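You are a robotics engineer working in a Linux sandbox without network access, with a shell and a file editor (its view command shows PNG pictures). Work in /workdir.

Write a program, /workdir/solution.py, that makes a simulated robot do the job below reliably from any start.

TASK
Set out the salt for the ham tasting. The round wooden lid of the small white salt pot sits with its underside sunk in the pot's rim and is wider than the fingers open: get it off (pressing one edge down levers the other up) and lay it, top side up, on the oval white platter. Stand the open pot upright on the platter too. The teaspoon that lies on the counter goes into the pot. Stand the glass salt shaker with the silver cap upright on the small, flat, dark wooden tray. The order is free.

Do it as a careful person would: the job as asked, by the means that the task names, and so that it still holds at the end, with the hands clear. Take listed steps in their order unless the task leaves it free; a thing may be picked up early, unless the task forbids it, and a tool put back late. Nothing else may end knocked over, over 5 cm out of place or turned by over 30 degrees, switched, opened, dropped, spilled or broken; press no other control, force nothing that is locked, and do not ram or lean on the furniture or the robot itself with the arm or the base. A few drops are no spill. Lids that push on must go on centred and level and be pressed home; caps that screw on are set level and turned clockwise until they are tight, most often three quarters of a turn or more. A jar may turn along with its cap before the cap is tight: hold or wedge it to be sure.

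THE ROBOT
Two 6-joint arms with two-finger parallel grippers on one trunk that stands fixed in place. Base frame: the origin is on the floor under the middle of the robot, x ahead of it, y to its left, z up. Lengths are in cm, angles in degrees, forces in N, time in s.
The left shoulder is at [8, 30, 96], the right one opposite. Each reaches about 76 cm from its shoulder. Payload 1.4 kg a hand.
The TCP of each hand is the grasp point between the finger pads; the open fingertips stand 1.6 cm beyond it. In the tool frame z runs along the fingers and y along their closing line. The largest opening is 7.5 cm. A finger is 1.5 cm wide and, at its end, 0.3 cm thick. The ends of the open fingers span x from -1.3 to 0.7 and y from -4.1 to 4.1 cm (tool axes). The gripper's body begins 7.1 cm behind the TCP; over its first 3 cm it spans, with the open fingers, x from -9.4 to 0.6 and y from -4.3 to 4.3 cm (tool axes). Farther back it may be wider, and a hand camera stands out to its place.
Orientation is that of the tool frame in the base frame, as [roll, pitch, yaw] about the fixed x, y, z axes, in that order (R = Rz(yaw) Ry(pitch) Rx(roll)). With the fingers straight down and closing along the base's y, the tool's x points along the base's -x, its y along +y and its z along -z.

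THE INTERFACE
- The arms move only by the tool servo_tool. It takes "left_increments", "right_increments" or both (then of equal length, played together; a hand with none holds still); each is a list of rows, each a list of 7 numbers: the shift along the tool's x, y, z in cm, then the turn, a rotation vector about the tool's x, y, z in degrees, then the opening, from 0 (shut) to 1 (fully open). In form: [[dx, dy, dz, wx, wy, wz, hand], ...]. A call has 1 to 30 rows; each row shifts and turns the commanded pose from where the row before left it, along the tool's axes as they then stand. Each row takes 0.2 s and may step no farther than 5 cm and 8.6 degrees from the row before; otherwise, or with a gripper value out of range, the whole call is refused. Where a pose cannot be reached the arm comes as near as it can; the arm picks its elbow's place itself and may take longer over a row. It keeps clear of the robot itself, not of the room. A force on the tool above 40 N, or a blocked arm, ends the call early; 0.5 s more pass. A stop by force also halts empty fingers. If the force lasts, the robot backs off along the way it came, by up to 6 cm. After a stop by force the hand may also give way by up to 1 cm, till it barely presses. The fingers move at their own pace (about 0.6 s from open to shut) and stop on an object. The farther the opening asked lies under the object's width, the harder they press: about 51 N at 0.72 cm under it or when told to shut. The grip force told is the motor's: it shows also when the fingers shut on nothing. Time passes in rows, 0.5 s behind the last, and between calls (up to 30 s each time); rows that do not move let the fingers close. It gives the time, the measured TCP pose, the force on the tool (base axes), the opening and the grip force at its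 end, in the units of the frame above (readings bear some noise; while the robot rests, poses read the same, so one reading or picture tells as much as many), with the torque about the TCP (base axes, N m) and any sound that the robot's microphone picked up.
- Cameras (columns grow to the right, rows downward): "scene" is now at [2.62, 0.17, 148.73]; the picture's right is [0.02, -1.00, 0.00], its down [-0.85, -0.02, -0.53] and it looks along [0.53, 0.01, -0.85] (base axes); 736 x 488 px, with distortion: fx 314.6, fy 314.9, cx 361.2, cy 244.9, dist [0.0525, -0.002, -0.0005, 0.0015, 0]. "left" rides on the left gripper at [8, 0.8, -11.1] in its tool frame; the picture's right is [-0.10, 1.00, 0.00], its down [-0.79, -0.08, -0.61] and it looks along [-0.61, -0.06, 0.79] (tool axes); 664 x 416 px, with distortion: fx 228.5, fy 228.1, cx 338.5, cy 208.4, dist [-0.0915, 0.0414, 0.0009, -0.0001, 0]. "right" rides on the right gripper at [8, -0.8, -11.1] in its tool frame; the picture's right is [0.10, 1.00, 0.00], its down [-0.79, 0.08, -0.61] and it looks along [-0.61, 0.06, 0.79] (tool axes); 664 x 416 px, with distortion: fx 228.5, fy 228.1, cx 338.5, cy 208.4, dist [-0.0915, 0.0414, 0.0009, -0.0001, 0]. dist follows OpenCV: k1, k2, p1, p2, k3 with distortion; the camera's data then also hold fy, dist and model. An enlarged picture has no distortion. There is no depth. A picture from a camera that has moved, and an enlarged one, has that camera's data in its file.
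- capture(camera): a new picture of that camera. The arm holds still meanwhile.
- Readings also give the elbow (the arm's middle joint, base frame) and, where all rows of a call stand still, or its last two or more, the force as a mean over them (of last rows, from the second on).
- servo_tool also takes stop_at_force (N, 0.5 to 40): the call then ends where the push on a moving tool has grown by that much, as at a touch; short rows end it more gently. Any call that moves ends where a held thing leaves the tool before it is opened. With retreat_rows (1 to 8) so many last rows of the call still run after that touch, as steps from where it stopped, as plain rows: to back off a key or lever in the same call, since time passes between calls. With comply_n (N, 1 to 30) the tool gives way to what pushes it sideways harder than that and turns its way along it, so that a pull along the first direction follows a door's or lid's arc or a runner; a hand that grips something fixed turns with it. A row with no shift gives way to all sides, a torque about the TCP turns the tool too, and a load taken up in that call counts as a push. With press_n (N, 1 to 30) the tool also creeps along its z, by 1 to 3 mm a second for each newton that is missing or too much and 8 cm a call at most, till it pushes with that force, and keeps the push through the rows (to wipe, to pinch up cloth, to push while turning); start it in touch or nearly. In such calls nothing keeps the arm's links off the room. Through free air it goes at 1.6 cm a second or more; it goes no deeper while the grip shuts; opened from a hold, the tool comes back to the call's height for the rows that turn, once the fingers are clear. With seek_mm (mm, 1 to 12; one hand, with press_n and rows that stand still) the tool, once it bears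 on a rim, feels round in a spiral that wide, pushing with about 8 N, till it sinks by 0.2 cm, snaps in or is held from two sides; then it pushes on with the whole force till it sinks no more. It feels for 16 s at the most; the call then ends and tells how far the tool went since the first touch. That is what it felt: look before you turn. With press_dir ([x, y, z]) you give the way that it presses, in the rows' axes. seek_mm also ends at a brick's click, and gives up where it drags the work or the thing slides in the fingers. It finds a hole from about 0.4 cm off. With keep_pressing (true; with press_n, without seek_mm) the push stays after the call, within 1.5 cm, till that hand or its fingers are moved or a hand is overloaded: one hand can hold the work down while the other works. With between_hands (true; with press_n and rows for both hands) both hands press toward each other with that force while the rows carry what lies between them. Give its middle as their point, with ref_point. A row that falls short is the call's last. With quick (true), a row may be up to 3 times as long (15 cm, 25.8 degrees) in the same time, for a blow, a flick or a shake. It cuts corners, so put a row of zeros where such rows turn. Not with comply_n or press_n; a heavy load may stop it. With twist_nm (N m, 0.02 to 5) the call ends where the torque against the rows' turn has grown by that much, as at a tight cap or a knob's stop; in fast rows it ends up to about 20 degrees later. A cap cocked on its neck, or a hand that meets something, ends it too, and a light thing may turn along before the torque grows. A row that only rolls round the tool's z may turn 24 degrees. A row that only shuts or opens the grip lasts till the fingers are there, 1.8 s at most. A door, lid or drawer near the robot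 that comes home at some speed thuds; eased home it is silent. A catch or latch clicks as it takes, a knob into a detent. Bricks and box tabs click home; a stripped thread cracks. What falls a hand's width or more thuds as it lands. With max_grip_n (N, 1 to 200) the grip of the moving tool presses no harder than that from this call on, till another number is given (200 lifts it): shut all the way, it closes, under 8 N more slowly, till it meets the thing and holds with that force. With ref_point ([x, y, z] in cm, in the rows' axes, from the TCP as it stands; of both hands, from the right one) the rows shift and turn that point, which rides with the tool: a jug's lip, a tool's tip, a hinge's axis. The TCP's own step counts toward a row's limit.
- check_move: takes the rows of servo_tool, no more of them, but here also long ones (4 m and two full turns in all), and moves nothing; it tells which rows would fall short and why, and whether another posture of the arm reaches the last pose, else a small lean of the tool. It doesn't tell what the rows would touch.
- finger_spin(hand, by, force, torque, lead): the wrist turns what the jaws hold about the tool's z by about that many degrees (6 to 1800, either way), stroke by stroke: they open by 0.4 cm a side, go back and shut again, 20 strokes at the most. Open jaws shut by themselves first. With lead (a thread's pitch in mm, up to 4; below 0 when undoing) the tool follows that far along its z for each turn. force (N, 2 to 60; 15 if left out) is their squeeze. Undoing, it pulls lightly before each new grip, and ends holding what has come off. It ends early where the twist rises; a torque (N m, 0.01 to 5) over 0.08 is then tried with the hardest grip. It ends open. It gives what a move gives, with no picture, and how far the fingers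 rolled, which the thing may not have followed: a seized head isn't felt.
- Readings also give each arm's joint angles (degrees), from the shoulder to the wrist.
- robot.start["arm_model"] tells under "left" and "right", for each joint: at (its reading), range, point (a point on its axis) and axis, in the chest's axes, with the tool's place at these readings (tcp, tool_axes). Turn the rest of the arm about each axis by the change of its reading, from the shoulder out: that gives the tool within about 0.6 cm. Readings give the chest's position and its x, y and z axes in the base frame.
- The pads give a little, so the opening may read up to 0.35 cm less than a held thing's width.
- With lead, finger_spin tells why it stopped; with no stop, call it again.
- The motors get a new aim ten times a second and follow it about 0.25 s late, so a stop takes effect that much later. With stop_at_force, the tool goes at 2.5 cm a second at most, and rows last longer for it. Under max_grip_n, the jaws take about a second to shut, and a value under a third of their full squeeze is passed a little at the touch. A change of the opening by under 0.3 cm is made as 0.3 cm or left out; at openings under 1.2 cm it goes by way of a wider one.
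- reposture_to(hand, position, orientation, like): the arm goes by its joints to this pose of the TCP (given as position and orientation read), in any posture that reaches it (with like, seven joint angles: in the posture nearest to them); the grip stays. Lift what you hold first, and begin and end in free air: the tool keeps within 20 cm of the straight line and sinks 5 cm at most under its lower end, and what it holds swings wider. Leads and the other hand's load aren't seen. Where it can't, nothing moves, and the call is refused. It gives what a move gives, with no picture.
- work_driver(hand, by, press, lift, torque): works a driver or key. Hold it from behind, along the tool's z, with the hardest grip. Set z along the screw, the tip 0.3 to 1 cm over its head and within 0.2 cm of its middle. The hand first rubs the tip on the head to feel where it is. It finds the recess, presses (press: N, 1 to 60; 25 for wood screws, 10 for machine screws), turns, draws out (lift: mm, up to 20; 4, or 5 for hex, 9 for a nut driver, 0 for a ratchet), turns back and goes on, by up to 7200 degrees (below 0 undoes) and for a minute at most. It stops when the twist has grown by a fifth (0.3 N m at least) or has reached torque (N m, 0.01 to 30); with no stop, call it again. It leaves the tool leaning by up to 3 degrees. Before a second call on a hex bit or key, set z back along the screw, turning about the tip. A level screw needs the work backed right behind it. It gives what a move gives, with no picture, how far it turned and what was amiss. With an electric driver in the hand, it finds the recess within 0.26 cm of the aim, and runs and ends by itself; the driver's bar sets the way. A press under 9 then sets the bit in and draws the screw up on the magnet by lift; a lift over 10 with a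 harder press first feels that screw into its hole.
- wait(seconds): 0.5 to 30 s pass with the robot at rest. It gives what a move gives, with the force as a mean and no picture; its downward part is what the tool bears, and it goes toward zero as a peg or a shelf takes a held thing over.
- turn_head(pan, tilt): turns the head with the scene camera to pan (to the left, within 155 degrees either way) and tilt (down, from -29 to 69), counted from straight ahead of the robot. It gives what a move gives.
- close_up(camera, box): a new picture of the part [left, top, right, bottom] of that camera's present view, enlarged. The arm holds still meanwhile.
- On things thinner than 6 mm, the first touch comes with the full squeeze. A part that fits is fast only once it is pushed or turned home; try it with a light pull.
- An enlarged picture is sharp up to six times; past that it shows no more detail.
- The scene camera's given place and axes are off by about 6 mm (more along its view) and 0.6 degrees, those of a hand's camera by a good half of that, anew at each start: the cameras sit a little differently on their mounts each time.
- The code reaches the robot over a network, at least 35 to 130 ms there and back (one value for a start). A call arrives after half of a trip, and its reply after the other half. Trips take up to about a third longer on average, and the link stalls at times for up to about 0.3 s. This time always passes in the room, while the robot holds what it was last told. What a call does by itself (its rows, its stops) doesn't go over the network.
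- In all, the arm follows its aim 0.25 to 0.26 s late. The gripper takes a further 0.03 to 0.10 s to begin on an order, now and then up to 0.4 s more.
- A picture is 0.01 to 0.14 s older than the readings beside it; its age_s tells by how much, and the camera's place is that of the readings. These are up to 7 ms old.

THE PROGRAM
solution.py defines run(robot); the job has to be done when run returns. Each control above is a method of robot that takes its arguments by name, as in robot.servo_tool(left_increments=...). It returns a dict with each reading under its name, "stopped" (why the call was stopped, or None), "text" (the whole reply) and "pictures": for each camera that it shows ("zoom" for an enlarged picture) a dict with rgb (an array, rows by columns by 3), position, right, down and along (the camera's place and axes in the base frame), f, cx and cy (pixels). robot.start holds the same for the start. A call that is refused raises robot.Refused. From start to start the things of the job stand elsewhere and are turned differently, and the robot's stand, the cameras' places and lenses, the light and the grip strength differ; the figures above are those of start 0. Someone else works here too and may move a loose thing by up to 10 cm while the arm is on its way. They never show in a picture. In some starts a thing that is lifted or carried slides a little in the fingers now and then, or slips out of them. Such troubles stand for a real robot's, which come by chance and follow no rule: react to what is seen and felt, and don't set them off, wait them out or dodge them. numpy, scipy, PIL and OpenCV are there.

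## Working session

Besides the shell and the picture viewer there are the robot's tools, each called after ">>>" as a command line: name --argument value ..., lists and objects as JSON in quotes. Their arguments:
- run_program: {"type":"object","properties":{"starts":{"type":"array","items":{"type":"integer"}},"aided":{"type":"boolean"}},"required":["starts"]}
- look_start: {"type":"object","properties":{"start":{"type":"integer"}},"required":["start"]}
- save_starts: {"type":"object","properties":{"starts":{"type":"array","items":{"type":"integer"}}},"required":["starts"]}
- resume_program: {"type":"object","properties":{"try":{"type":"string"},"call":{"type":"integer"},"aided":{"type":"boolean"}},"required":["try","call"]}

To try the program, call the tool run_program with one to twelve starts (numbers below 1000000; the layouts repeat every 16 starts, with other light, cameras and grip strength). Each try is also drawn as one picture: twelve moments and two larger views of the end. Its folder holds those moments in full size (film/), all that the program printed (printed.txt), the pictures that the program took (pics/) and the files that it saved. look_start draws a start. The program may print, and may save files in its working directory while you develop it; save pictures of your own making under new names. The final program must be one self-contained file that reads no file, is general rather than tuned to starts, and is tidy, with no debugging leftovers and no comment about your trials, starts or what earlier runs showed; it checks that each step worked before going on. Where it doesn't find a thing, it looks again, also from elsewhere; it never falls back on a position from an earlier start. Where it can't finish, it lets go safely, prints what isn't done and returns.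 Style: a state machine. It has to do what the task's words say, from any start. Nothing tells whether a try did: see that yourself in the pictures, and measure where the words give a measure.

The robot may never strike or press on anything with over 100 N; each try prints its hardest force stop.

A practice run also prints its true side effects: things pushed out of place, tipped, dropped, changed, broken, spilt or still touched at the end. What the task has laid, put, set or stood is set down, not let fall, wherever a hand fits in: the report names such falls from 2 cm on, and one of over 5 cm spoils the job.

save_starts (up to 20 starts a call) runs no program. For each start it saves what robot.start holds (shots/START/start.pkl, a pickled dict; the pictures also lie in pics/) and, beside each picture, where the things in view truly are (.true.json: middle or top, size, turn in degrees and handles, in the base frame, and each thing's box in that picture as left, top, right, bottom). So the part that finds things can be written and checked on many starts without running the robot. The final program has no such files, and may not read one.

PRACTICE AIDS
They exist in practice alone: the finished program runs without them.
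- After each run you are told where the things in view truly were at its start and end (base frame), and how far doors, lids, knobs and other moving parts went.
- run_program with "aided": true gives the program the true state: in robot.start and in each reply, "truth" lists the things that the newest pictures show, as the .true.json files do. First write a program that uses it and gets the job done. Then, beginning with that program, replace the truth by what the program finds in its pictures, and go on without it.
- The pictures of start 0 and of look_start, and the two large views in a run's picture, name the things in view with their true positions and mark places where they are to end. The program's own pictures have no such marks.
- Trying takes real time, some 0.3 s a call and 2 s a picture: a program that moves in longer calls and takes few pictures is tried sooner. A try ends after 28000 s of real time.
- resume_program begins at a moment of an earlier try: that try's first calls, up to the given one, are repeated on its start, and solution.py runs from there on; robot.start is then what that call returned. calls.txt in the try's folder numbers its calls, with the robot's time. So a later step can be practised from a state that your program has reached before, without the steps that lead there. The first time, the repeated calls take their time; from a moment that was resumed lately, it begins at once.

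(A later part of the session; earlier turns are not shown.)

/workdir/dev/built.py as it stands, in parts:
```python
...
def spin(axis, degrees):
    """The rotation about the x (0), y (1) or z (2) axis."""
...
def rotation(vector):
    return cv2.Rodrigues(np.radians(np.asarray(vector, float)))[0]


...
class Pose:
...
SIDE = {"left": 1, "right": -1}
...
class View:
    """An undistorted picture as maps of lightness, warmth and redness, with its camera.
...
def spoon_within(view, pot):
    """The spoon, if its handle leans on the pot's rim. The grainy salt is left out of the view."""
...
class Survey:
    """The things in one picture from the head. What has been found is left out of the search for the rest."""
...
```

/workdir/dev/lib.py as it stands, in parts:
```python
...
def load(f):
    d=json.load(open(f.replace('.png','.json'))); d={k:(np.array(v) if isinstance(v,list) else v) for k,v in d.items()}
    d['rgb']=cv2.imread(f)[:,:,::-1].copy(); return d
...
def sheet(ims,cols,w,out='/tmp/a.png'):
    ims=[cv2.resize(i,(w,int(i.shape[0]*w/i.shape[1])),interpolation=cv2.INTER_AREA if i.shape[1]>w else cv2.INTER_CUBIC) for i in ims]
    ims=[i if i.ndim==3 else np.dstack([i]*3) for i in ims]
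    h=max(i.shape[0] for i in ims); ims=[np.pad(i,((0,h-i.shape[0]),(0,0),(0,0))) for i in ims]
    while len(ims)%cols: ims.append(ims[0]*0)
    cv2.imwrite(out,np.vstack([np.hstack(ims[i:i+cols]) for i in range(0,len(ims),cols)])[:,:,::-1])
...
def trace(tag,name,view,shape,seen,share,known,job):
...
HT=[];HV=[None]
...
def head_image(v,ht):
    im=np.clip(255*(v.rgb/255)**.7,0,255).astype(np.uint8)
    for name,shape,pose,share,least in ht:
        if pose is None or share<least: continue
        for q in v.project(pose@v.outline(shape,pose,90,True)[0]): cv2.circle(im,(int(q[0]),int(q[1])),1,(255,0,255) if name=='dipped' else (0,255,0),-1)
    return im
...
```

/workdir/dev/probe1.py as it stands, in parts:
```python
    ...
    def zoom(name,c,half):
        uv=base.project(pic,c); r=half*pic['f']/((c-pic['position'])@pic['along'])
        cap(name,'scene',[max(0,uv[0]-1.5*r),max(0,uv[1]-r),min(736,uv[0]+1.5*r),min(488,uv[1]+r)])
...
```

View /tmp/a.png

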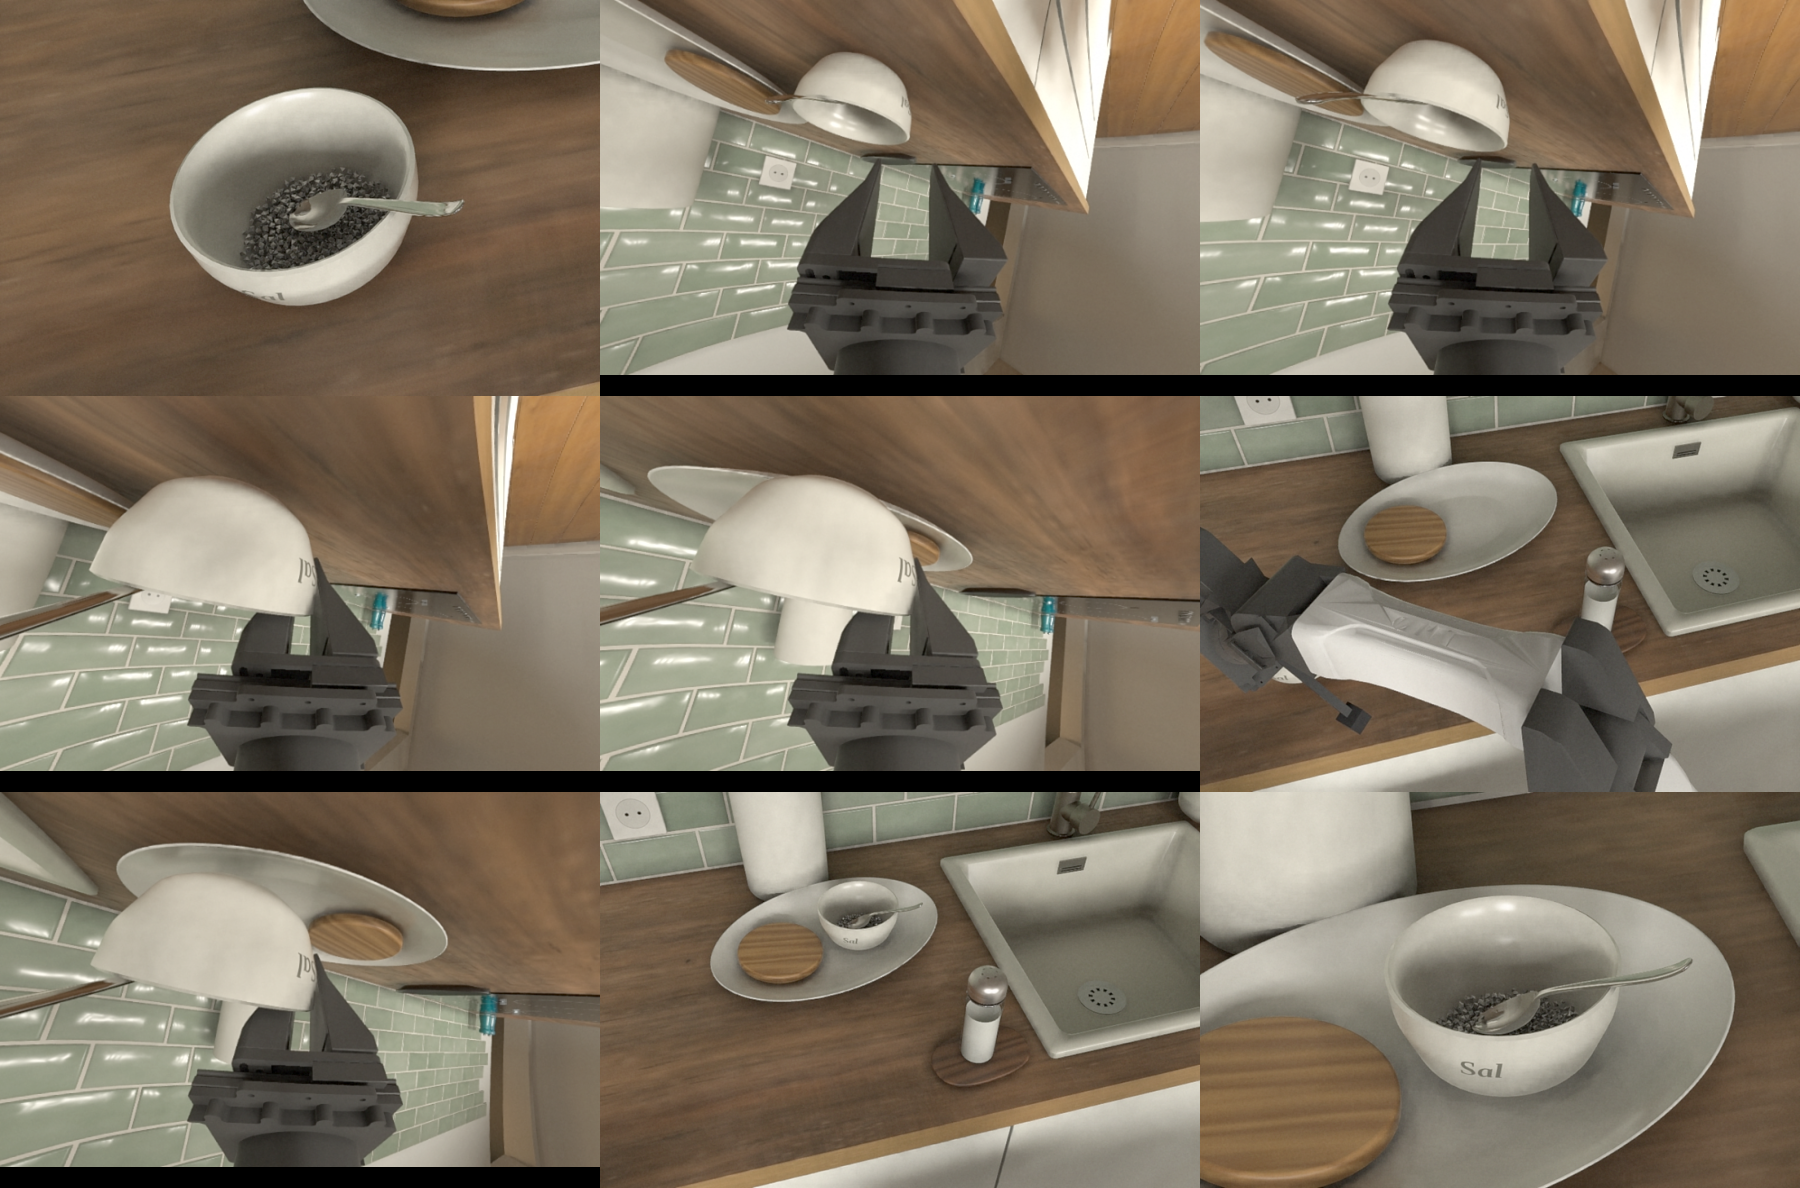

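```bash
cd /workdir/dev; cat > lag.py <<'E'
from lib import *
# lag.py run: aim minus reading while something is held
D=pickle.load(open(f'../runs/{sys.argv[1]}/trace.pkl','rb')); C={}; line=''
for i,(n,k,rep,T) in enumerate(D['calls'],1):
    h=next((a[:-11] for a in k if a.endswith('_increments')),None)
    if not h: continue
    M=Pose(rep[h+'_position'],Rotation.from_euler('xyz',rep[h+'_orientation'],degrees=True).as_matrix())
    if h not in C: C[h]=Pose([30.7,30*SIDE[h],88.5],spin(1,180))
    z=C[h].p[2]
    for r in k[h+'_increments']: C[h]=C[h]@Pose(r[:3],rotation(r[3:6]))
    if rep['stopped']: C[h]=M
    if rep[h+'_grasp_force']>20: line+=' %d:%+.1f>%.1f'%(i,C[h].p[2]-z,C[h].p[2]-M.p[2])
    elif line: print(line); line=''
E
python lag.py 022_start45; python lag.py 022_start47; cat > ua.py <<'E'
from lib import *
def zooms(run): return [load(f) for f in sorted(glob.glob(f'../runs/{run}/pics/*zoom.png'))]
E
python - <<'E'
from ua import *
Z=zooms('024_start100'); ims=[]
for a,b in zip(Z,Z[1:]):
    if b['f']>1300:
        HT.clear(); th=Survey(View(a,85),np.array([52.5,-12,90]),{}).things; v=View(b,85); spoon_within(v,th['pot']); print([(n,round(s,2)) for n,_,_,s,_ in HT]); ims.append(head_image(v,[HT[-1][:3]+(1,0)]))
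sheet(ims,4,480)
E
```

```text
 20:+0.0>0.2 21:+1.7>1.3 22:+1.5>0.7 23:-0.6>0.3 25:+0.6>0.9 26:+1.0>1.3 27:+0.4>0.8 28:-0.5>0.5 30:-0.5>1.0 31:+1.1>0.8 32:-0.2>0.6 33:-0.2>1.1 34:-1.5>0.9 35:-0.2>0.7 36:-0.4>0.5 37:-0.4>0.5 38:-0.4>0.5 39:-0.4>0.2 40:-0.4>-0.2 41:+0.4>0.2
 60:+0.0>-0.7 61:+2.3>1.2 62:+1.6>1.7 63:+0.5>1.7 65:-4.2>0.5 66:-0.8>0.8 68:-0.7>0.4 69:-0.9>0.6 70:+0.2>0.4 71:-1.5>-0.3 72:-0.2>-0.3 73:-0.4>-0.6 74:-0.4>-0.9 75:-0.4>-1.2
 104:+0.0>-1.2 105:+2.6>-0.4 107:+5.3>-0.8 108:+5.3>0.3 109:+0.7>0.3 111:-3.8>0.0 112:+0.5>0.1 113:-1.5>0.2 114:-0.2>0.1 115:-0.4>-0.1 116:-0.4>0.1 117:-0.4>-0.2 118:-0.4>-0.1
 139:+0.0>-1.0 140:+2.5>1.3 141:+1.8>1.1 143:+5.3>0.0
 164:+0.0>-1.0 165:+3.0>1.1 166:+1.1>2.0 167:+0.9>2.0 169:+9.1>1.8 170:+0.2>2.9 171:+1.1>3.3 172:+0.4>3.2 173:-6.9>3.2 174:+0.2>1.8 175:-1.4>1.6 177:+0.0>2.4 178:-0.6>2.2 179:+0.2>4.2 180:+1.3>1.5 181:-2.7>3.0 182:+1.5>3.2 183:-1.5>3.3 184:-0.2>3.1 185:-0.4>2.7 186:-0.4>2.4 187:-0.4>1.9 188:-0.4>1.6
 22:+0.0>-0.5 23:+2.2>1.0 24:+1.3>0.7 26:+0.5>0.5 27:+0.3>0.6 29:+0.1>0.4 30:+0.2>0.6 31:+0.2>0.5 32:-1.5>1.7 33:-0.2>1.6 34:-0.4>1.2 35:-0.4>0.8 36:+0.4>1.2
 56:+0.0>0.4 57:+1.7>1.6 58:+1.5>1.6 60:-3.5>1.5 61:-0.1>1.5 63:-1.1>1.2 64:-0.4>1.6 65:+0.4>1.7 66:-1.5>1.0 67:-0.2>0.9 68:-0.4>0.8 69:-0.4>0.9 70:-0.4>0.9 71:-0.4>0.8 72:-0.4>0.5 73:-0.4>0.0
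 109:+0.0>0.2 110:+2.2>0.6 112:+3.3>0.3 113:+6.3>0.6 114:+0.4>1.0 115:+0.4>0.6 116:-0.4>0.2 118:-4.1>0.2 119:+0.1>0.2 120:-1.5>-0.3 121:-0.2>0.5 122:-0.4>0.5 123:-0.4>0.2 124:-0.4>0.2 125:-0.4>0.1
 146:+0.0>-0.5 147:+2.5>1.6 148:+1.5>2.0 149:+0.4>1.6 151:+2.6>2.5 152:+1.3>1.5 153:-1.0>0.9 154:-0.6>1.0 155:-0.4>1.6 156:+0.8>2.0 158:-0.4>1.7 159:+0.9>1.9 160:-1.7>3.2 161:+1.6>3.2 162:-2.0>2.7 163:+1.2>3.6 164:+0.9>4.1 165:+0.5>3.5 166:-1.5>2.9 167:-0.2>2.6 168:-0.4>2.7 169:-0.4>2.8 170:-0.4>2.7 171:-0.4>2.4 172:-0.4>2.0 173:-0.4>1.7 174:-0.4>1.3
[('platter', np.float64(1.0)), ('shaker', np.float64(0.97)), ('pot', np.float64(0.36)), ('pot', np.float64(0.86)), ('lid', np.float64(1.0)), ('spoon', np.float64(0.46)), ('tray', np.float64(0.8)), ('dipped', np.float64(0.76))]
[('platter', np.float64(1.0)), ('shaker', np.float64(0.97)), ('pot', np.float64(0.33)), ('pot', np.float64(0.8)), ('lid', np.float64(1.0)), ('spoon', np.float64(0.52)), ('tray', np.float64(0.76)), ('dipped', np.float64(0.41))]
[('platter', np.float64(1.0)), ('shaker', np.float64(0.23)), ('pot', np.float64(0.36)), ('pot', np.float64(0.81)), ('lid', np.float64(1.0)), ('spoon', np.float64(0.5)), ('tray', np.float64(0.56)), ('dipped', np.float64(0.48))]
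[('platter', np.float64(1.0)), ('shaker', np.float64(1.0)), ('pot', np.float64(0.3)), ('pot', np.float64(0.82)), ('lid', np.float64(1.0)), ('spoon', np.float64(0.37)), ('tray', np.float64(0.76)), ('dipped', np.float64(0.37))]
```

View /tmp/a.png

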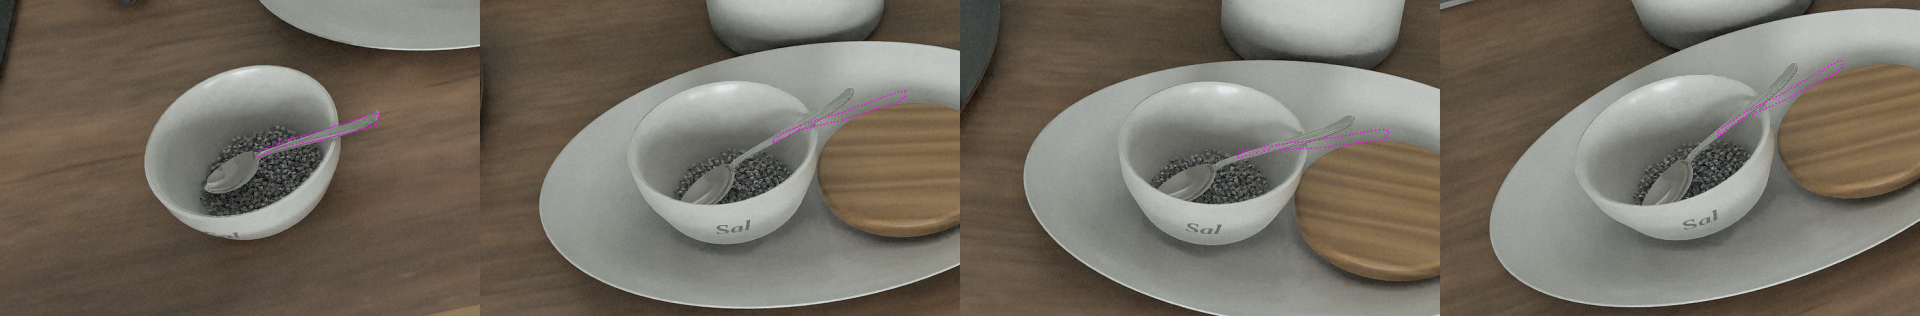

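```bash
cd /workdir/dev; ls; wc -l src/*.py; cat src/d_hand.py
```

```text
__pycache__
base.py
brief.sh
build.py
built.py
bundle.py
c1.py
cl.py
ed.py
f1.py
f2.py
f3.py
f4.py
f5.py
h1.py
h2.py
h3.py
h4.py
h5.py
h6.py
h7.py
kin0.py
lag.py
last.sh
lib.py
mont.py
p1.py
p2.py
p3.py
p4.py
p5.py
probe1.py
pv.py
sh.py
src
stub.sh
t.py
ua.py
v1.py
v2.py
v3.py
v4.py
v5.py
v6.py
v7.py
x.py
   93 src/a_geometry.py
   66 src/b2_shapes.py
  121 src/b_arm.py
  178 src/c_view.py
  158 src/d_hand.py
  205 src/e_plan.py
  140 src/f_head.py
  282 src/g_job.py
 1243 total
# ---------------------------------------------------------------- moving and looking with one arm

class Setback(Exception):
    """A step did not go as planned."""


class Arm:
    """One arm with its camera.

    The soft joints trail the command and their readings are off by up to a few centimetres. The hand's camera
    measures that offset against a known thing; `pose` and `aim` are the reading and the command freed of it.
    """

    def __init__(self, robot, hand):
        self.robot, self.hand = robot, hand
        self.offset, self.skew, self.droop, self.mounts = np.zeros(3), np.eye(3), 0.0, []
        self.read(robot.start)
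        self.command, self.opening = self.reading, self.gap

    def read(self, reply):
        angles = reply[self.hand + "_orientation"]
        self.reading = Pose(reply[self.hand + "_position"], Rotation.from_euler("xyz", angles, degrees=True).as_matrix())
        self.gap = reply[self.hand + "_finger_gap"]

    def as_read(self, pose):
        return Pose(pose.p + self.offset, pose.R @ self.skew)

    @property
    def pose(self):
        return Pose(self.reading.p - self.offset, self.reading.R @ self.skew.T)

    @property
    def aim(self):
        return Pose(self.command.p - self.offset, self.command.R @ self.skew.T)

    def follow(self, poses, step=1.5, turn=4.0, **options):
        """Moves the aim through the poses."""
        path = between([self.command] + [within_reach(self.hand, self.as_read(pose)) for pose in poses], step, turn)
        path = [self.command] + between([self.command] + [within_reach(self.hand, pose) for pose in path], 4.9, 8.4)
        rows = [[*map(float, a.R.T @ (b.p - a.p)), *map(float, rotation_vector(a.R.T @ b.R)),
                 float(np.clip(self.opening / FULL_GAP, 0, 1))] for a, b in zip(path, path[1:])]
        for first in range(0, len(rows), 30):
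            reply = self.robot.servo_tool(**{self.hand + "_increments": rows[first:first + 30]}, **options)
            self.read(reply)
            self.command = path[min(first + 30, len(rows))]
            trouble = reply["stopped"] or next((key for key in reply if "out of reach" in key), None)
            if trouble:
                self.command = self.reading
                raise Setback(f"the {self.hand} arm stopped: {trouble}")

    def shift(self, offset, step=1.0):
        self.follow([self.aim.moved(offset)], step)

    def settle(self, pose, within=0.2, tries=3):
        """Makes up for sag and friction until the hand is at the pose."""
        for _ in range(tries):
            miss = pose.p - self.pose.p
            aim = Pose(self.aim.p + miss, pose.R)
            if np.linalg.norm(miss) < within or np.linalg.norm(aim.p - pose.p) > 4.5:
                break
            self.follow([aim])

    def go(self, pose, step=1.0, within=0.2):
        near = np.linalg.norm(pose.p - self.pose.p) < 1.0
        self.follow([Pose(self.aim.p, pose.R) if near else pose.moved(self.droop * UP)], step)
        self.settle(pose, within)

    def lift(self, height):
        """Raises the hand with its load, and learns how far that makes it droop."""
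        self.go(self.pose.moved(height * UP), 0.6, 0.5)
        self.droop = float(np.clip(self.aim.p[2] - self.pose.p[2] - 0.4, 0, 3.5))

    def lower(self, pose, beyond, give=0.6, within=0.25):
        """Lowers the hand onto the pose, or up to so far beyond; tells whether something has borne it."""
        self.go(pose.moved(2.6 * UP), within=within)
        self.follow([Pose(self.aim.p - 1.5 * UP, pose.R)], 0.5)
        self.shift((pose.p - self.pose.p) * [1, 1, 0] - 0.2 * UP)
        free = self.pose.p[2] - self.aim.p[2]
        while self.pose.p[2] > pose.p[2] - beyond:
            self.shift(-0.4 * UP, 0.2)
            lag = self.pose.p[2] - self.aim.p[2]
            if lag > free + give:
                return True
            free = min(free, lag)
        return False

    def grip(self, opening, force=200):
        """Opens or shuts the fingers and waits for them."""
        self.opening, self.droop = opening, 0.0
        self.follow([self.aim] * 7, max_grip_n=force)

    def travel(self, goal, posts, opening=FULL_GAP):
        """Takes the empty hand to the goal, over whatever stands in between."""
        self.offset, self.skew = np.zeros(3), np.eye(3)
        start, end = (joints_at(self.hand, pose)[0] for pose in (self.aim, within_reach(self.hand, goal)))
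        paths = []
        for lifts in sorted(itertools.product((0, 10, 22, 38), repeat=2), key=sum):
            over = [np.maximum(q - [0, lift, 0, 0, 0, 0], JOINT_LOW + 4) for q, lift in zip((start, end), lifts)]
            path = joint_path(self.hand, [start, *over, end]) or [goal]
            room = np.array([clearance(self.hand, pose, FULL_GAP, posts) for pose in [self.aim] + path])
            index = np.arange(len(room))
            wanted = np.minimum(4.5, np.minimum(room[0] + 0.4 * index, room[-1] + 0.4 * index[::-1]) - 0.3)
            paths.append((np.min(room - wanted), path))
            if paths[-1][0] >= 0:
                break
        self.opening = opening
        self.follow(max(paths, key=lambda entry: entry[0])[1], 4.5, 8.0)

    def carry(self, goal, posts, load, step):
        """Takes the load (points in the tool frame) to the goal, no higher than what stands in between asks."""
        def room(pose):
            points = pose @ load
            return min(clearance(self.hand, pose, self.gap, posts) + allowance, points[:, 2].min() - COUNTER,
                       room_around(points, 0.0, posts))

        start, ways = self.pose, []
        allowance = np.clip(1.9 - min(clearance(self.hand, pose, self.gap, posts) for pose in (start, goal)), 0, 1.2)
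        for height in min(start.p[2], goal.p[2]) + np.arange(0, 20, 0.5):
            ends = [within_reach(self.hand, pose.moved(max(0.0, height - pose.p[2]) * UP)) for pose in (start, goal)]
            if ways and min(joint_room(self.hand, pose) for pose in ends) < 1:
                break
            path = joint_path(self.hand, [joints_at(self.hand, pose)[0] for pose in ends])
            ways.append((min(room(pose) for pose in ends + path), ends[0].p[2] - start.p[2], path))
            if ways[-1][0] > 1.7:
                break
        spare, rise, path = max(ways, key=lambda way: way[0] - 0.01 * way[1])
        if spare < 0.3:
            raise Setback(f"the {self.hand} arm has no free way for its load")
        if rise > 0.3:
            self.lift(rise)
        self.follow([pose.moved(self.droop * UP) for pose in path + [goal]], step, 3 * step)
        self.settle(goal, 0.7)

    def park(self, posts):
        """Folds the arm away to its side, out of the head's view of the counter."""
        self.travel(pose_at(self.hand, np.array([55.0 * SIDE[self.hand], -38, 112, 60, 0, 0])), posts)

    def look(self):
        """A picture from the hand, without the hand itself; the fingers in it show how the camera is mounted."""
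        view = View(self.robot.capture(camera=self.hand)["pictures"][self.hand])
        view.camera = self.reading.inverse() @ view.camera
        view.hide(PALM, ORIGIN)
        if len(self.mounts) < 5 and self.gap > 3.5 and self.opening > 3.5:
            seen, share = view.find(fingers(self.gap), [ORIGIN], (1, 1, 1), [0.4, 0.4, 0.4, 0, 0, 0], 1)
            if share > 0.75:
                self.mounts.append(seen.p)
        if self.mounts:
            view.camera = view.camera.moved(-np.median(self.mounts, 0))
        view.hide(fingers(self.gap), ORIGIN)
        view.camera = self.pose @ view.camera
        return view

    def align(self, seen, known):
        """Learns the readings' offset from a thing with a known pose and where the hand's camera has seen it."""
        truly = known @ seen.inverse() @ self.pose
        self.offset, self.skew = self.reading.p - truly.p, truly.R.T @ self.reading.R
```

```bash
cd /workdir/dev; cat src/g_job.py
```

```text
# ---------------------------------------------------------------- the job

SNUGLY = [0.4, 0.2, 0.4, 3, 5, 3]
GRIP_WIDTHS = {"shaker": (3.6, 5.0), "lid": (0.8, 2.2), "spoon": (0.08, 1.3), "pot": (0.2, 1.8)}
OPENINGS = {"shaker": FULL_GAP, "lid": LID_GAP, "spoon": SPOON_GAP, "pot": POT_GAP}
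TRIES = 5


class Job:
    """The state machine: every state is a method that returns the next one."""

    def __init__(self, robot):
        self.robot = robot
        self.arms = {hand: Arm(robot, hand) for hand in SIDE}
        self.head = Head(robot)
        self.things = {}
        self.tries = dict.fromkeys(OPENINGS, 0)
        self.task = self.arm = self.plan = self.holding = self.held = self.taken_at = None

    def run(self):
        fallbacks = {self.raise_hands: self.survey, self.put_back: self.set_down, self.set_down: self.withdraw,
                     self.withdraw: self.park, self.park: self.survey, self.survey: self.report}
        state = self.raise_hands
        while state:
            try:
                state = state()
            except (Setback, self.robot.Refused) as trouble:
                print(f"{state.__name__}: {trouble}")
                trace("setback", self.task, None, None, None, 0, None, self)
                state = fallbacks.get(state, self.put_back)

    # ------------------------------------------------------------ shared moves

    def shape(self, name, eye):
        if name == "pot":
            return CLOSED_POT if lid_on_pot(self.things) else open_pot(eye)
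        return {"lid": LID, "shaker": SHAKER, "spoon": STEEL_SPOON if self.holding else SPOON, "tray": TRAY,
                "platter": PLATTER}[name]

    def posts(self, *without):
        return posts_of(self.things, self.holding, *without)

    def sight(self, name, least, doubt=0.45):
        """Looks at a thing from the hand and takes the arm's bearings from it; tells whether it was there."""
        view, known = self.arm.look(), self.things[name]
        if self.holding:
            self.check_load(view)
        if name == "tray":
            view.keep_wood(known @ oval(17, 12, 0))
        shape = self.shape(name, known.inverse() @ view.camera.p)
        seen, share = view.find_known(shape, known, doubt)
        trace("sight", name, view, shape, seen, share, known, self)
        if share >= least:
            self.arm.align(seen, known)
        return share >= least

    def approach(self, name, least, stages):
        """Brings the empty hand up to a thing by stages, with a look before each."""
        self.arm.travel(stages[0], self.posts(), OPENINGS[self.task])
        for index, stage in enumerate(stages[1:]):
            if not self.sight(name, least, 0.35 if index else 1.0):
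                raise Setback(f"the {name} is not where it was seen")
            self.arm.go(stage, within=0.15)

    def take(self, pose=None):
        """Shuts the fingers on the thing, which has this pose, and lifts it."""
        self.arm.grip(0)
        self.holding, self.taken_at = self.task, self.arm.reading
        self.held = self.arm.pose.inverse() @ (pose or self.things[self.task])
        if self.task == "lid":
            self.held.p[1] = -0.8 * np.sign(self.held.R[1, 2])
        self.check_grip()
        self.arm.lift(2.0)
        self.check_load(self.arm.look())

    def check_grip(self):
        narrowest, widest = GRIP_WIDTHS[self.holding]
        if not narrowest < self.arm.gap < widest:
            raise Setback(f"the {self.holding} is not in the fingers")

    def load(self):
        """The shape of what the hand holds, in the tool frame."""
        return [(self.held @ points, tint) for points, tint in self.shape(self.holding, np.zeros(3))]

    def check_load(self, view):
        """Sees how the load sits in the fingers, and leaves it out of the view."""
        self.check_grip()
        camera, view.camera = view.camera, self.arm.pose.inverse() @ view.camera
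        slid, share = view.fit(self.load(), ORIGIN, SNUGLY)
        if share < 0.8 and self.holding != "lid":
            turns = [Pose([0, 0, 0], rotation(turn)) for turn in lattice((5, 15, 5), 5)]
            other, better = view.find(self.load(), turns, (0.9, 0, 0.9), SNUGLY, 4, 0.3)
            if better > share + 0.15:
                slid, share = other, better
        trace("held", self.holding, view, self.load(), slid, share, ORIGIN, self)
        if share > 0.45:
            self.held = slid @ self.held
        view.hide(self.load(), ORIGIN)
        view.camera = camera

    def carry(self, goal):
        points = np.vstack([points[::3] for points, _ in self.load()])
        self.arm.carry(goal, self.posts(), points, 1.0 if self.holding == "pot" else 1.8)
        self.check_grip()

    def bring_to(self, name, least, lookout):
        """Carries the load to where the hand sees the thing that is to take it; finds that anew if it has moved."""
        self.carry(lookout())
        if not self.sight(name, least):
            self.carry(Pose(self.taken_at.p - self.arm.offset + 3 * UP, self.taken_at.R))
            found = self.head.survey(self.things, [name])
            if name not in found:
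                raise Setback(f"the {name} is not to be seen")
            self.things[name] = found[name]
            self.carry(lookout())
            self.sight(name, least)

    def standing_on(self, spot, planned):
        """The hand's pose, near the planned one, with which the load stands upright on the spot."""
        hand = self.arm.hand
        R = spin(2, outward(hand, spot) - outward(hand, (planned @ self.held).p)) @ planned.R
        axis = np.cross(R @ self.held.R[:, 2], UP)
        for share in (1, 0.7, 0.4, 0):
            righted = rotation(share * np.degrees(axis)) @ R
            pose = Pose(spot - righted @ self.held.p, righted)
            if ease(hand, [pose, pose.moved(5 * UP)], self.arm.gap, self.posts("tray", "spoon")) > 0.15:
                break
        return pose

    def let_go(self):
        self.arm.grip(OPENINGS[self.task])
        if self.holding:
            self.things[self.holding], self.holding = self.arm.pose @ self.held, None

    # ------------------------------------------------------------ states

    def raise_hands(self):
        for hand, arm in self.arms.items():
            clear = [min(arm.aim.p[0], 28) - 2, arm.aim.p[1], COUNTER + 18]
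            arm.follow([Pose(clear, tool(outward(hand, arm.aim.p) / 2, 60))], 3, 6)
            arm.park([])
            arm.look()
        return self.survey

    def park(self):
        self.arm.park(self.posts())
        return self.survey

    def survey(self):
        """Looks over the counter and picks the next thing to do."""
        self.things = self.head.survey(self.things)
        trace("survey", None, None, None, None, 0, None, self)
        steps = {"shaker": (plan_shaker, self.take_shaker), "lid": (plan_lid, self.take_lid),
                 "spoon": (plan_spoon, self.take_spoon), "pot": (plan_pot_move, self.take_pot)}
        for name in undone(self.things):
            if self.tries[name] < TRIES and ready_for(name, self.things):
                planner, state = steps[name]
                self.plan = planner(self.things)[1]
                if self.plan:
                    self.task, self.arm = name, self.arms[self.plan[0]]
                    self.tries[name] += 1
                    return state
        return self.report

    def report(self):
        left = undone(self.things).values()
        print("Not done: " + "; ".join(left) if left else "The salt is set out.")

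    def take_shaker(self):
        grasp = self.plan[1]
        self.approach("shaker", 0.52, [grasp.backed(9), grasp.backed(4), grasp])
        self.take()
        return self.stand_shaker

    def stand_shaker(self):
        def place():
            return self.standing_on(self.things["tray"].p + TRAY_TOP * UP, self.plan[2])

        self.bring_to("tray", 0.6, lambda: place().moved(2.2 * UP - 4 * level(bearing(place().R[:, 2]))))
        if not self.arm.lower(place(), 1.8):
            raise Setback("nothing bears the shaker")
        self.arm.shift(0.4 * UP)
        return self.withdraw

    def take_lid(self):
        """Slides the lower fingertip up the pot's wall, levers the lid's near edge up and grips it."""
        _, roll, heading, _, _ = self.plan
        foot, ahead = self.things["pot"].p, level(heading)

        def at(radius, height, pitch=HOOK_PITCH, gap=LID_GAP):
            return lid_pose(foot, heading, pitch, roll, radius, height, gap)

        self.approach("pot", 0.66, [at(11, 7), at(8.2, 5.2), at(7.0, 4.9)])
        self.arm.follow([at(5.5, 4.9)], 0.4)
        self.arm.follow([at(5.5, 7.3)], 0.25)
        self.arm.follow([at(2.6, 7.3)], 0.35)
        self.arm.follow([at(2.6, 7.6, LID_PITCH)], 0.35, 2.5)
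        self.take(Pose(foot + 0.6 * ahead + 7.3 * UP, spin(2, heading) @ spin(1, LID_PITCH)))
        return self.lay_lid

    def lay_lid(self):
        """Sets the lid's far edge down, then eases the near one down the withdrawing finger."""
        _, roll, _, heading, end = self.plan

        def spot():
            return platter_spot(self.things["platter"], end, LID_OFF_MIDDLE)

        def place():
            R = tool(heading, LID_PITCH, roll)
            return Pose(spot() + 1.7 * UP - R @ self.held.p, R)

        self.bring_to("platter", 0.55, lambda: place().moved(4 * UP - 5 * level(heading)))
        self.arm.lower(place(), 0.5, within=0.4)
        self.arm.grip(LID_GAP)
        self.holding, middle = None, spot()
        for pitch, radius, height in ((30, 4.4, 1.0), (LEAVE_PITCH, 5.4, 0.4), (LEAVE_PITCH, 7.6, 1.0), (LEAVE_PITCH, 12, 7)):
            self.arm.follow([lid_pose(middle, heading, pitch, roll, radius, height)], 0.4 if radius < 10 else 1.0, 2.5)
        self.things["lid"] = Pose(middle)
        return self.park

    def take_spoon(self):
        grasp = self.plan[1]
        self.approach("spoon", 0.65, [grasp.backed(6), grasp.moved(2.8 * UP), grasp.moved(2.6 * UP)])
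        self.arm.lower(grasp, 1.8, 0.7)
        self.arm.shift(0.5 * UP)
        self.take()
        return self.dip_spoon

    def dip_spoon(self):
        dip = self.plan[2]

        def place():
            return spoon_dipped(self.things["pot"].p, *dip) @ self.held.inverse()

        self.bring_to("pot", 0.52, lambda: place().moved(6 * UP + 3 * level(dip[0])))
        self.arm.lower(place(), 0.6, 0.4)
        return self.withdraw

    def take_pot(self):
        grasp = self.plan[1]
        self.approach("pot", 0.62, [grasp.backed(9).moved(UP), grasp.backed(6).moved(2 * UP), grasp.moved(4.6 * UP)])
        self.arm.go(grasp.moved(2.2 * UP), 0.7, 0.3)
        self.arm.go(grasp, 0.5, 0.3)
        self.take()
        return self.stand_pot

    def stand_pot(self):
        def place():
            return self.standing_on(pot_spot(self.things), self.plan[2])

        self.bring_to("platter", 0.55, lambda: place().moved(4 * UP - 8 * level(bearing(place().R[:, 2]))))
        self.carry(place().moved(2.6 * UP))
        if not self.arm.lower(place(), 2.0, 1.3, 0.7):
            raise Setback("nothing bears the pot")
        return self.withdraw

    def put_back(self):
        """After a setback, returns a thing that is still held to where it was taken."""
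        if not self.holding or self.arm.gap < GRIP_WIDTHS[self.holding][0]:
            return self.withdraw
        origin = Pose(self.taken_at.p - self.arm.offset, self.taken_at.R @ self.arm.skew.T)
        self.carry(origin.moved(2.6 * UP))
        self.arm.lower(origin, 1.5)
        return self.withdraw

    def set_down(self):
        """Lowers a thing that cannot be put back until something bears it."""
        if self.arm.gap > GRIP_WIDTHS[self.holding][0]:
            self.arm.lower(self.arm.pose.moved(-2.6 * UP), 15)
        return self.withdraw

    def withdraw(self):
        """Opens the fingers and takes them off the thing."""
        self.let_go()
        ahead = self.arm.aim.R[:, 2]
        clear = self.arm.aim.moved({"lid": -5 * level(bearing(ahead)), "pot": 4.6 * UP}.get(self.task, -3 * ahead))
        self.arm.follow([clear, clear.backed(6 if self.task == "shaker" else 4)], 1.0)
        return self.park


def run(robot):
    Job(robot).run()
```

```bash
cd /workdir/dev; cat src/a_geometry.py src/b2_shapes.py src/b_arm.py
```

```text
import itertools
import math

import cv2
import numpy as np
from scipy.spatial.transform import Rotation

UP = np.array([0.0, 0.0, 1.0])
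COUNTER = 90.0


# ---------------------------------------------------------------- geometry

def unit(v):
    return v / np.linalg.norm(v)


def level(degrees):
    """The level unit vector with this bearing."""
    a = math.radians(degrees)
    return np.array([math.cos(a), math.sin(a), 0.0])


def bearing(v):
    return math.degrees(math.atan2(v[1], v[0]))


def wrap(degrees):
    return (degrees + 180) % 360 - 180


def spin(axis, degrees):
    """The rotation about the x (0), y (1) or z (2) axis."""
    c, s = math.cos(math.radians(degrees)), math.sin(math.radians(degrees))
    i, j = (axis + 1) % 3, (axis + 2) % 3
    R = np.eye(3)
    R[i, i], R[i, j], R[j, i], R[j, j] = c, -s, s, c
    return R


def rotation(vector):
    return cv2.Rodrigues(np.radians(np.asarray(vector, float)))[0]


def rotation_vector(R):
    return Rotation.from_matrix(R).as_rotvec(degrees=True)


class Pose:
    def __init__(self, p, R=None):
        self.p = np.array(p, float)
        self.R = np.eye(3) if R is None else R

    def __matmul__(self, other):
        if isinstance(other, Pose):
            return Pose(self.p + self.R @ other.p, self.R @ other.R)
        return self.p + np.asarray(other, float) @ self.R.T

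    def inverse(self):
        return Pose(-self.R.T @ self.p, self.R.T)

    def moved(self, shift):
        return Pose(self.p + shift, self.R)

    def backed(self, distance):
        return self.moved(-distance * self.R[:, 2])

    def toward(self, other, share):
        turn = rotation(share * rotation_vector(self.R.T @ other.R))
        return Pose(self.p + share * (other.p - self.p), self.R @ turn)

    def apart(self, other):
        """Distance and angle to the other pose."""
        cosine = (np.trace(self.R.T @ other.R) - 1) / 2
        return np.linalg.norm(other.p - self.p), math.degrees(math.acos(np.clip(cosine, -1, 1)))

    def tilt(self):
        return math.degrees(math.acos(np.clip(self.R[2, 2], -1, 1)))


ORIGIN = Pose([0, 0, 0])


def between(poses, step, turn):
    """The poses along straight lines through the given ones, without the first."""
    out = []
    for a, b in zip(poses, poses[1:]):
        distance, angle = a.apart(b)
        n = max(1, math.ceil(distance / step), math.ceil(angle / turn))
        out += [a.toward(b, (i + 1) / n) for i in range(n)]
    return out


# ---------------------------------------------------------------- the things

# A tint weighs the steps of lightness, warmth, redness and lightness either way, from inside an outline to outside.
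PALE = np.array([1.0, -20.0, 0.0, 0.0])
WHITE = np.array([0.0, -20.0, 0.0, 6.0])
METAL = np.array([0.0, -22.0, 0.0, 2.0])
STEEL = np.array([0.0, -15.0, 0.0, 4.0])
GREY = np.array([0.0, -15.0, 0.0, 8.0])
GLASS = np.array([4.0, -20.0, 0.0, 0.0])
ORANGE = np.array([0.0, 30.0, 0.0, 1.0])
REDDISH = np.array([0.0, 0.0, 60.0, 5.0])
BLACK = np.array([-4.0, 0.0, 0.0, 0.0])


def oval(length, width, z, x=0.0, power=2.0, count=48):
    a = np.linspace(0, 2 * np.pi, count, endpoint=False)
    c, s = np.cos(a), np.sin(a)
    reach = (np.abs(c) ** power + np.abs(s) ** power) ** (-1 / power)
    return np.c_[x + length / 2 * reach * c, width / 2 * reach * s, np.full(count, z)]


def turned(*profile):
    return np.vstack([oval(2 * radius, 2 * radius, z) for radius, z in profile])


def strip(*sections):
    return np.array([[x, side * width / 2, z] for x, width, z in sections for side in (1, -1)])


THINGS = ("platter", "tray", "shaker", "lid", "spoon", "pot")
# A shape is a list of convex parts (points, tint), the upper ones first. Its origin is the middle of its foot.
POT_RADIUS, POT_HEIGHT, LID_RADIUS, LID_SEAT = 5.9, 6.0, 6.2, 5.6
LID = [(turned((6.11, 0.38), (6.2, 0.52), (6.2, 1.28), (6.0, 1.6)), ORANGE), (turned((5.3, 0), (5.3, 0.4)), ORANGE)]
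POT = [(turned((2.86, 0), (3.84, 0.5), (4.59, 1.2), (5.07, 2.2), (5.65, 3.5), (5.99, 5), (5.91, 6)), WHITE)]
CLOSED_POT = [(LID[0][0] + LID_SEAT * UP, ORANGE)] + POT
PLATTER = [(np.vstack([oval(36, 24.8, 2.7, count=96), oval(35.8, 24.6, 2.5, count=96), oval(19, 13, 0)]), PALE)]
TRAY = [(np.vstack([oval(13.1, 8.2, 0.75, power=2.6), oval(12.85, 7.95, 0.5, power=2.6)]), REDDISH)]
SHAKER = [(turned((2.25, 11.1), (2.23, 12.4), (2.05, 13.3), (1.2, 13.8), (0.3, 14)), STEEL),
          (turned((1.63, 0.32), (2.06, 0.72), (2.06, 8.2)), GLASS)]
SPOON = [(oval(4.54, 2.87, 0.92, x=4.73), METAL), (strip((2.7, 0.52, 1.25), (0.5, 0.45, 1.29)), METAL),
         (strip((0.5, 0.45, 1.29), (-2.5, 0.75, 0.7)), METAL),
         (strip((-2.5, 0.75, 0.7), (-6.6, 0.99, 0.25), (-7, 0.55, 0.25)), METAL)]
STEEL_SPOON = [(points, STEEL) for points, _ in SPOON]
HANDLE = [(points, GREY) for points, _ in SPOON[1:]]
FINGER = [np.array([[0.59, 0, 1.55], [0.59, 0.28, 1.55], [0.8, 0.64, -1.37], [-0.42, 0, 1.55], [-2.03, 0, -0.72]]),
          np.array([[0.8, 0.64, -1.37], [0.84, 2.12, -5.02], [1.33, 1.97, -6.34], [-5.78, 0, -6], [-2.03, 0, -0.72],
                    [0.8, 0, -1.37]])]
PALM = [(np.array(list(itertools.product((-9.4, 1.4), (-7.5, 7.5), (-6.1, -9.0)))), BLACK)]


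def fingers(gap):
    return [((part + [0, gap / 2, 0]) * [1, side, 1], BLACK) for side in (1, -1) for part in FINGER]


def open_pot(eye, radius=3.7, height=1.2, mouth=5.5):
    """The pot with as much of its dark salt as shows over the rim from the eye's place in the pot's frame."""
    def within(points, z, limit):
        crossing = eye + (points - eye) * (z - eye[2]) / (points[:, 2:] - eye[2])
        return points[np.linalg.norm(crossing[:, :2], axis=1) < limit]

    if eye[2] < POT_HEIGHT + 3:
        return POT
    salt = np.vstack([within(turned((radius, height)), POT_HEIGHT, mouth), within(turned((mouth, POT_HEIGHT)), height, radius)])
    return [(salt, BLACK)] + POT if len(salt) > 15 else POT


# ---------------------------------------------------------------- the arms

SIDE = {"left": 1, "right": -1}
FULL_GAP = 7.5
TIP = 1.5
UPPER_ARM, FOREARM, FOREARM_KINK, WRIST_LINK = 26.4, 25.22, 13.76, 7.4
REACH_MARGIN = 0.6
WRIST_IN_TOOL = np.array([-4.4, 0.0, -16.63])
TOOL_AHEAD = np.array([[0.0, 0.0, 1.0], [0.0, 1.0, 0.0], [-1.0, 0.0, 0.0]])
# Joints: swing, shoulder, elbow, wrist pitch, wrist yaw, wrist roll.
JOINT_LOW = np.array([-100.0, -80.0, 14.0, -88.0, -88.0, -118.0])
JOINT_HIGH = np.array([100.0, 118.0, 175.0, 88.0, 88.0, 118.0])
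# Balls (x, y, z, radius) in the tool frame that cover a finger and the rest of the hand.
FINGER_BALLS = np.array([[-0.3, 0.1, 0.7, 0.8], [-0.7, 0.2, -1.5, 1.2], [-1.2, 0.3, -4.0, 1.6],
                         [-4.5, 0.3, -5.3, 1.6], [0.0, 1.0, -5.8, 1.4], [-7.8, 0.8, -6.5, 1.3]])
HAND_BALLS = np.array([[x, y, -8.7, 2.1] for x in (-1.2, -4.4, -7.6) for y in (-2.5, 2.5)]
                      + [[-4.4, 0, -12.5, 3.4], [-4.4, 0, -16.6, 4.0],
                         [2.0, 0, -11.8, 1.0], [5.0, 0, -11.8, 1.0], [8.3, 0, -11.8, 2.0]])


def tool(heading, pitch, roll=0.0):
    """Tool axes for fingers that point along the heading and down by the pitch.

    With no roll they close sideways and the camera is under them.
    """
    return spin(2, heading) @ spin(1, pitch) @ spin(0, roll) @ TOOL_AHEAD


def shoulder(hand):
    return np.array([6.0, 30.0 * SIDE[hand], 96.0])


def joints_at(hand, pose):
    """The joint angles for a tool pose, and the reach in cm that is left over."""
    wrist = pose @ WRIST_IN_TOOL - shoulder(hand)
    swing = bearing(wrist)
    R = spin(2, -swing) @ pose.R
    pitch = math.atan2(-R[2, 2], R[0, 2])
    yaw = math.degrees(math.asin(np.clip(R[1, 2], -1, 1)))
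    roll = math.degrees(math.atan2(R[1, 0], R[1, 1]))
    out = math.hypot(wrist[0], wrist[1]) - 2 - WRIST_LINK * math.cos(pitch)
    up = wrist[2] + WRIST_LINK * math.sin(pitch)
    span = math.hypot(out, up)
    bend = math.acos(np.clip((span ** 2 - UPPER_ARM ** 2 - FOREARM ** 2) / (2 * UPPER_ARM * FOREARM), -1, 1))
    lean = math.atan2(out, up) - math.atan2(FOREARM * math.sin(bend), UPPER_ARM + FOREARM * math.cos(bend))
    lean, elbow = math.degrees(lean), math.degrees(bend) + FOREARM_KINK
    q = np.array([swing, lean, elbow, math.degrees(pitch) - lean - elbow + 90, yaw, roll])
    return q, UPPER_ARM + FOREARM - REACH_MARGIN - span


def arm_points(hand, q):
    """Elbow, end of the forearm and middle of the wrist."""
    angles = np.radians([q[1], q[1] + q[2] - FOREARM_KINK, q[1] + q[2] + q[3]])
    lengths = np.array([UPPER_ARM, FOREARM, WRIST_LINK])
    out, up = 2 + np.cumsum(lengths * np.sin(angles)), np.cumsum(lengths * np.cos(angles))
    return shoulder(hand) + np.outer(out, level(q[0])) + np.outer(up, UP)


def pose_at(hand, q):
    R = spin(2, q[0]) @ spin(1, q[1] + q[2] + q[3] - 90) @ spin(2, q[4]) @ spin(0, q[5]) @ TOOL_AHEAD
    return Pose(arm_points(hand, q)[2] - R @ WRIST_IN_TOOL, R)


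def joint_room(hand, pose):
    """Degrees left to the nearest joint stop; negative where the pose is out of reach."""
    q, spare = joints_at(hand, pose)
    return min(np.min(q - JOINT_LOW), np.min(JOINT_HIGH - q), 4 * spare)


def outward(hand, point):
    return bearing(point - shoulder(hand))


def within_reach(hand, pose):
    """The pose with its tool turned no more than the arm needs to get there."""
    if joint_room(hand, pose) > 1:
        return pose
    roll = np.clip(joints_at(hand, pose)[0][5], -100, 100)
    easy = Pose(pose.p, tool(outward(hand, pose.p), 20, roll))
    turned_poses = (pose.toward(easy, share) for share in np.arange(0.02, 1, 0.02))
    return next((other for other in turned_poses if joint_room(hand, other) > 1), pose)


def balls_at(hand, pose, gap):
    """Centres and radii of balls that cover the arm; the fingers' come first."""
    finger = FINGER_BALLS + [0, gap / 2, 0, 0]
    local = np.vstack([finger, finger * [1, -1, 1, 1], HAND_BALLS])
    elbow, forearm_end, wrist = arm_points(hand, joints_at(hand, pose)[0])
    links = np.vstack([(wrist + forearm_end) / 2, np.linspace(forearm_end, elbow, 7),
                       np.linspace(elbow, shoulder(hand), 6)[1:-1]])
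    return np.vstack([pose @ local[:, :3], links]), np.r_[local[:, 3], np.full(len(links), 4.2)]


def room_around(centres, radii, posts):
    """The least distance from balls to posts (x, y, radius, top)."""
    if not len(posts):
        return np.inf
    posts = np.asarray(posts)[:, None]
    beside = np.linalg.norm(centres[:, :2] - posts[..., :2], axis=-1) - posts[..., 2]
    above = centres[:, 2] - posts[..., 3]
    return np.min(np.hypot(np.maximum(beside, 0), np.maximum(above, 0)) - radii)


def clearance(hand, pose, gap, posts, touching=False, fingers=True):
    """The least distance from the arm to the counter and the posts. Touching fingers may come near the counter."""
    centres, radii = balls_at(hand, pose, gap)
    first = 2 * len(FINGER_BALLS)
    low = (centres[:, 2] - radii)[first if touching or not fingers else 0:]
    part = slice(0 if fingers else first, None)
    return min(np.min(low) - COUNTER, room_around(centres[part], radii[part], posts))


def joint_path(hand, postures):
    """Tool poses along straight lines in joint space, without the first."""
    out = []
    for a, b in zip(postures, postures[1:]):
        n = math.ceil(np.max(np.abs(b - a) * [1.6, 1.6, 1.2, 1, 1, 0.8]) / 5)
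        out += [pose_at(hand, a + (b - a) * (i + 1) / n) for i in range(n)]
    return out
```

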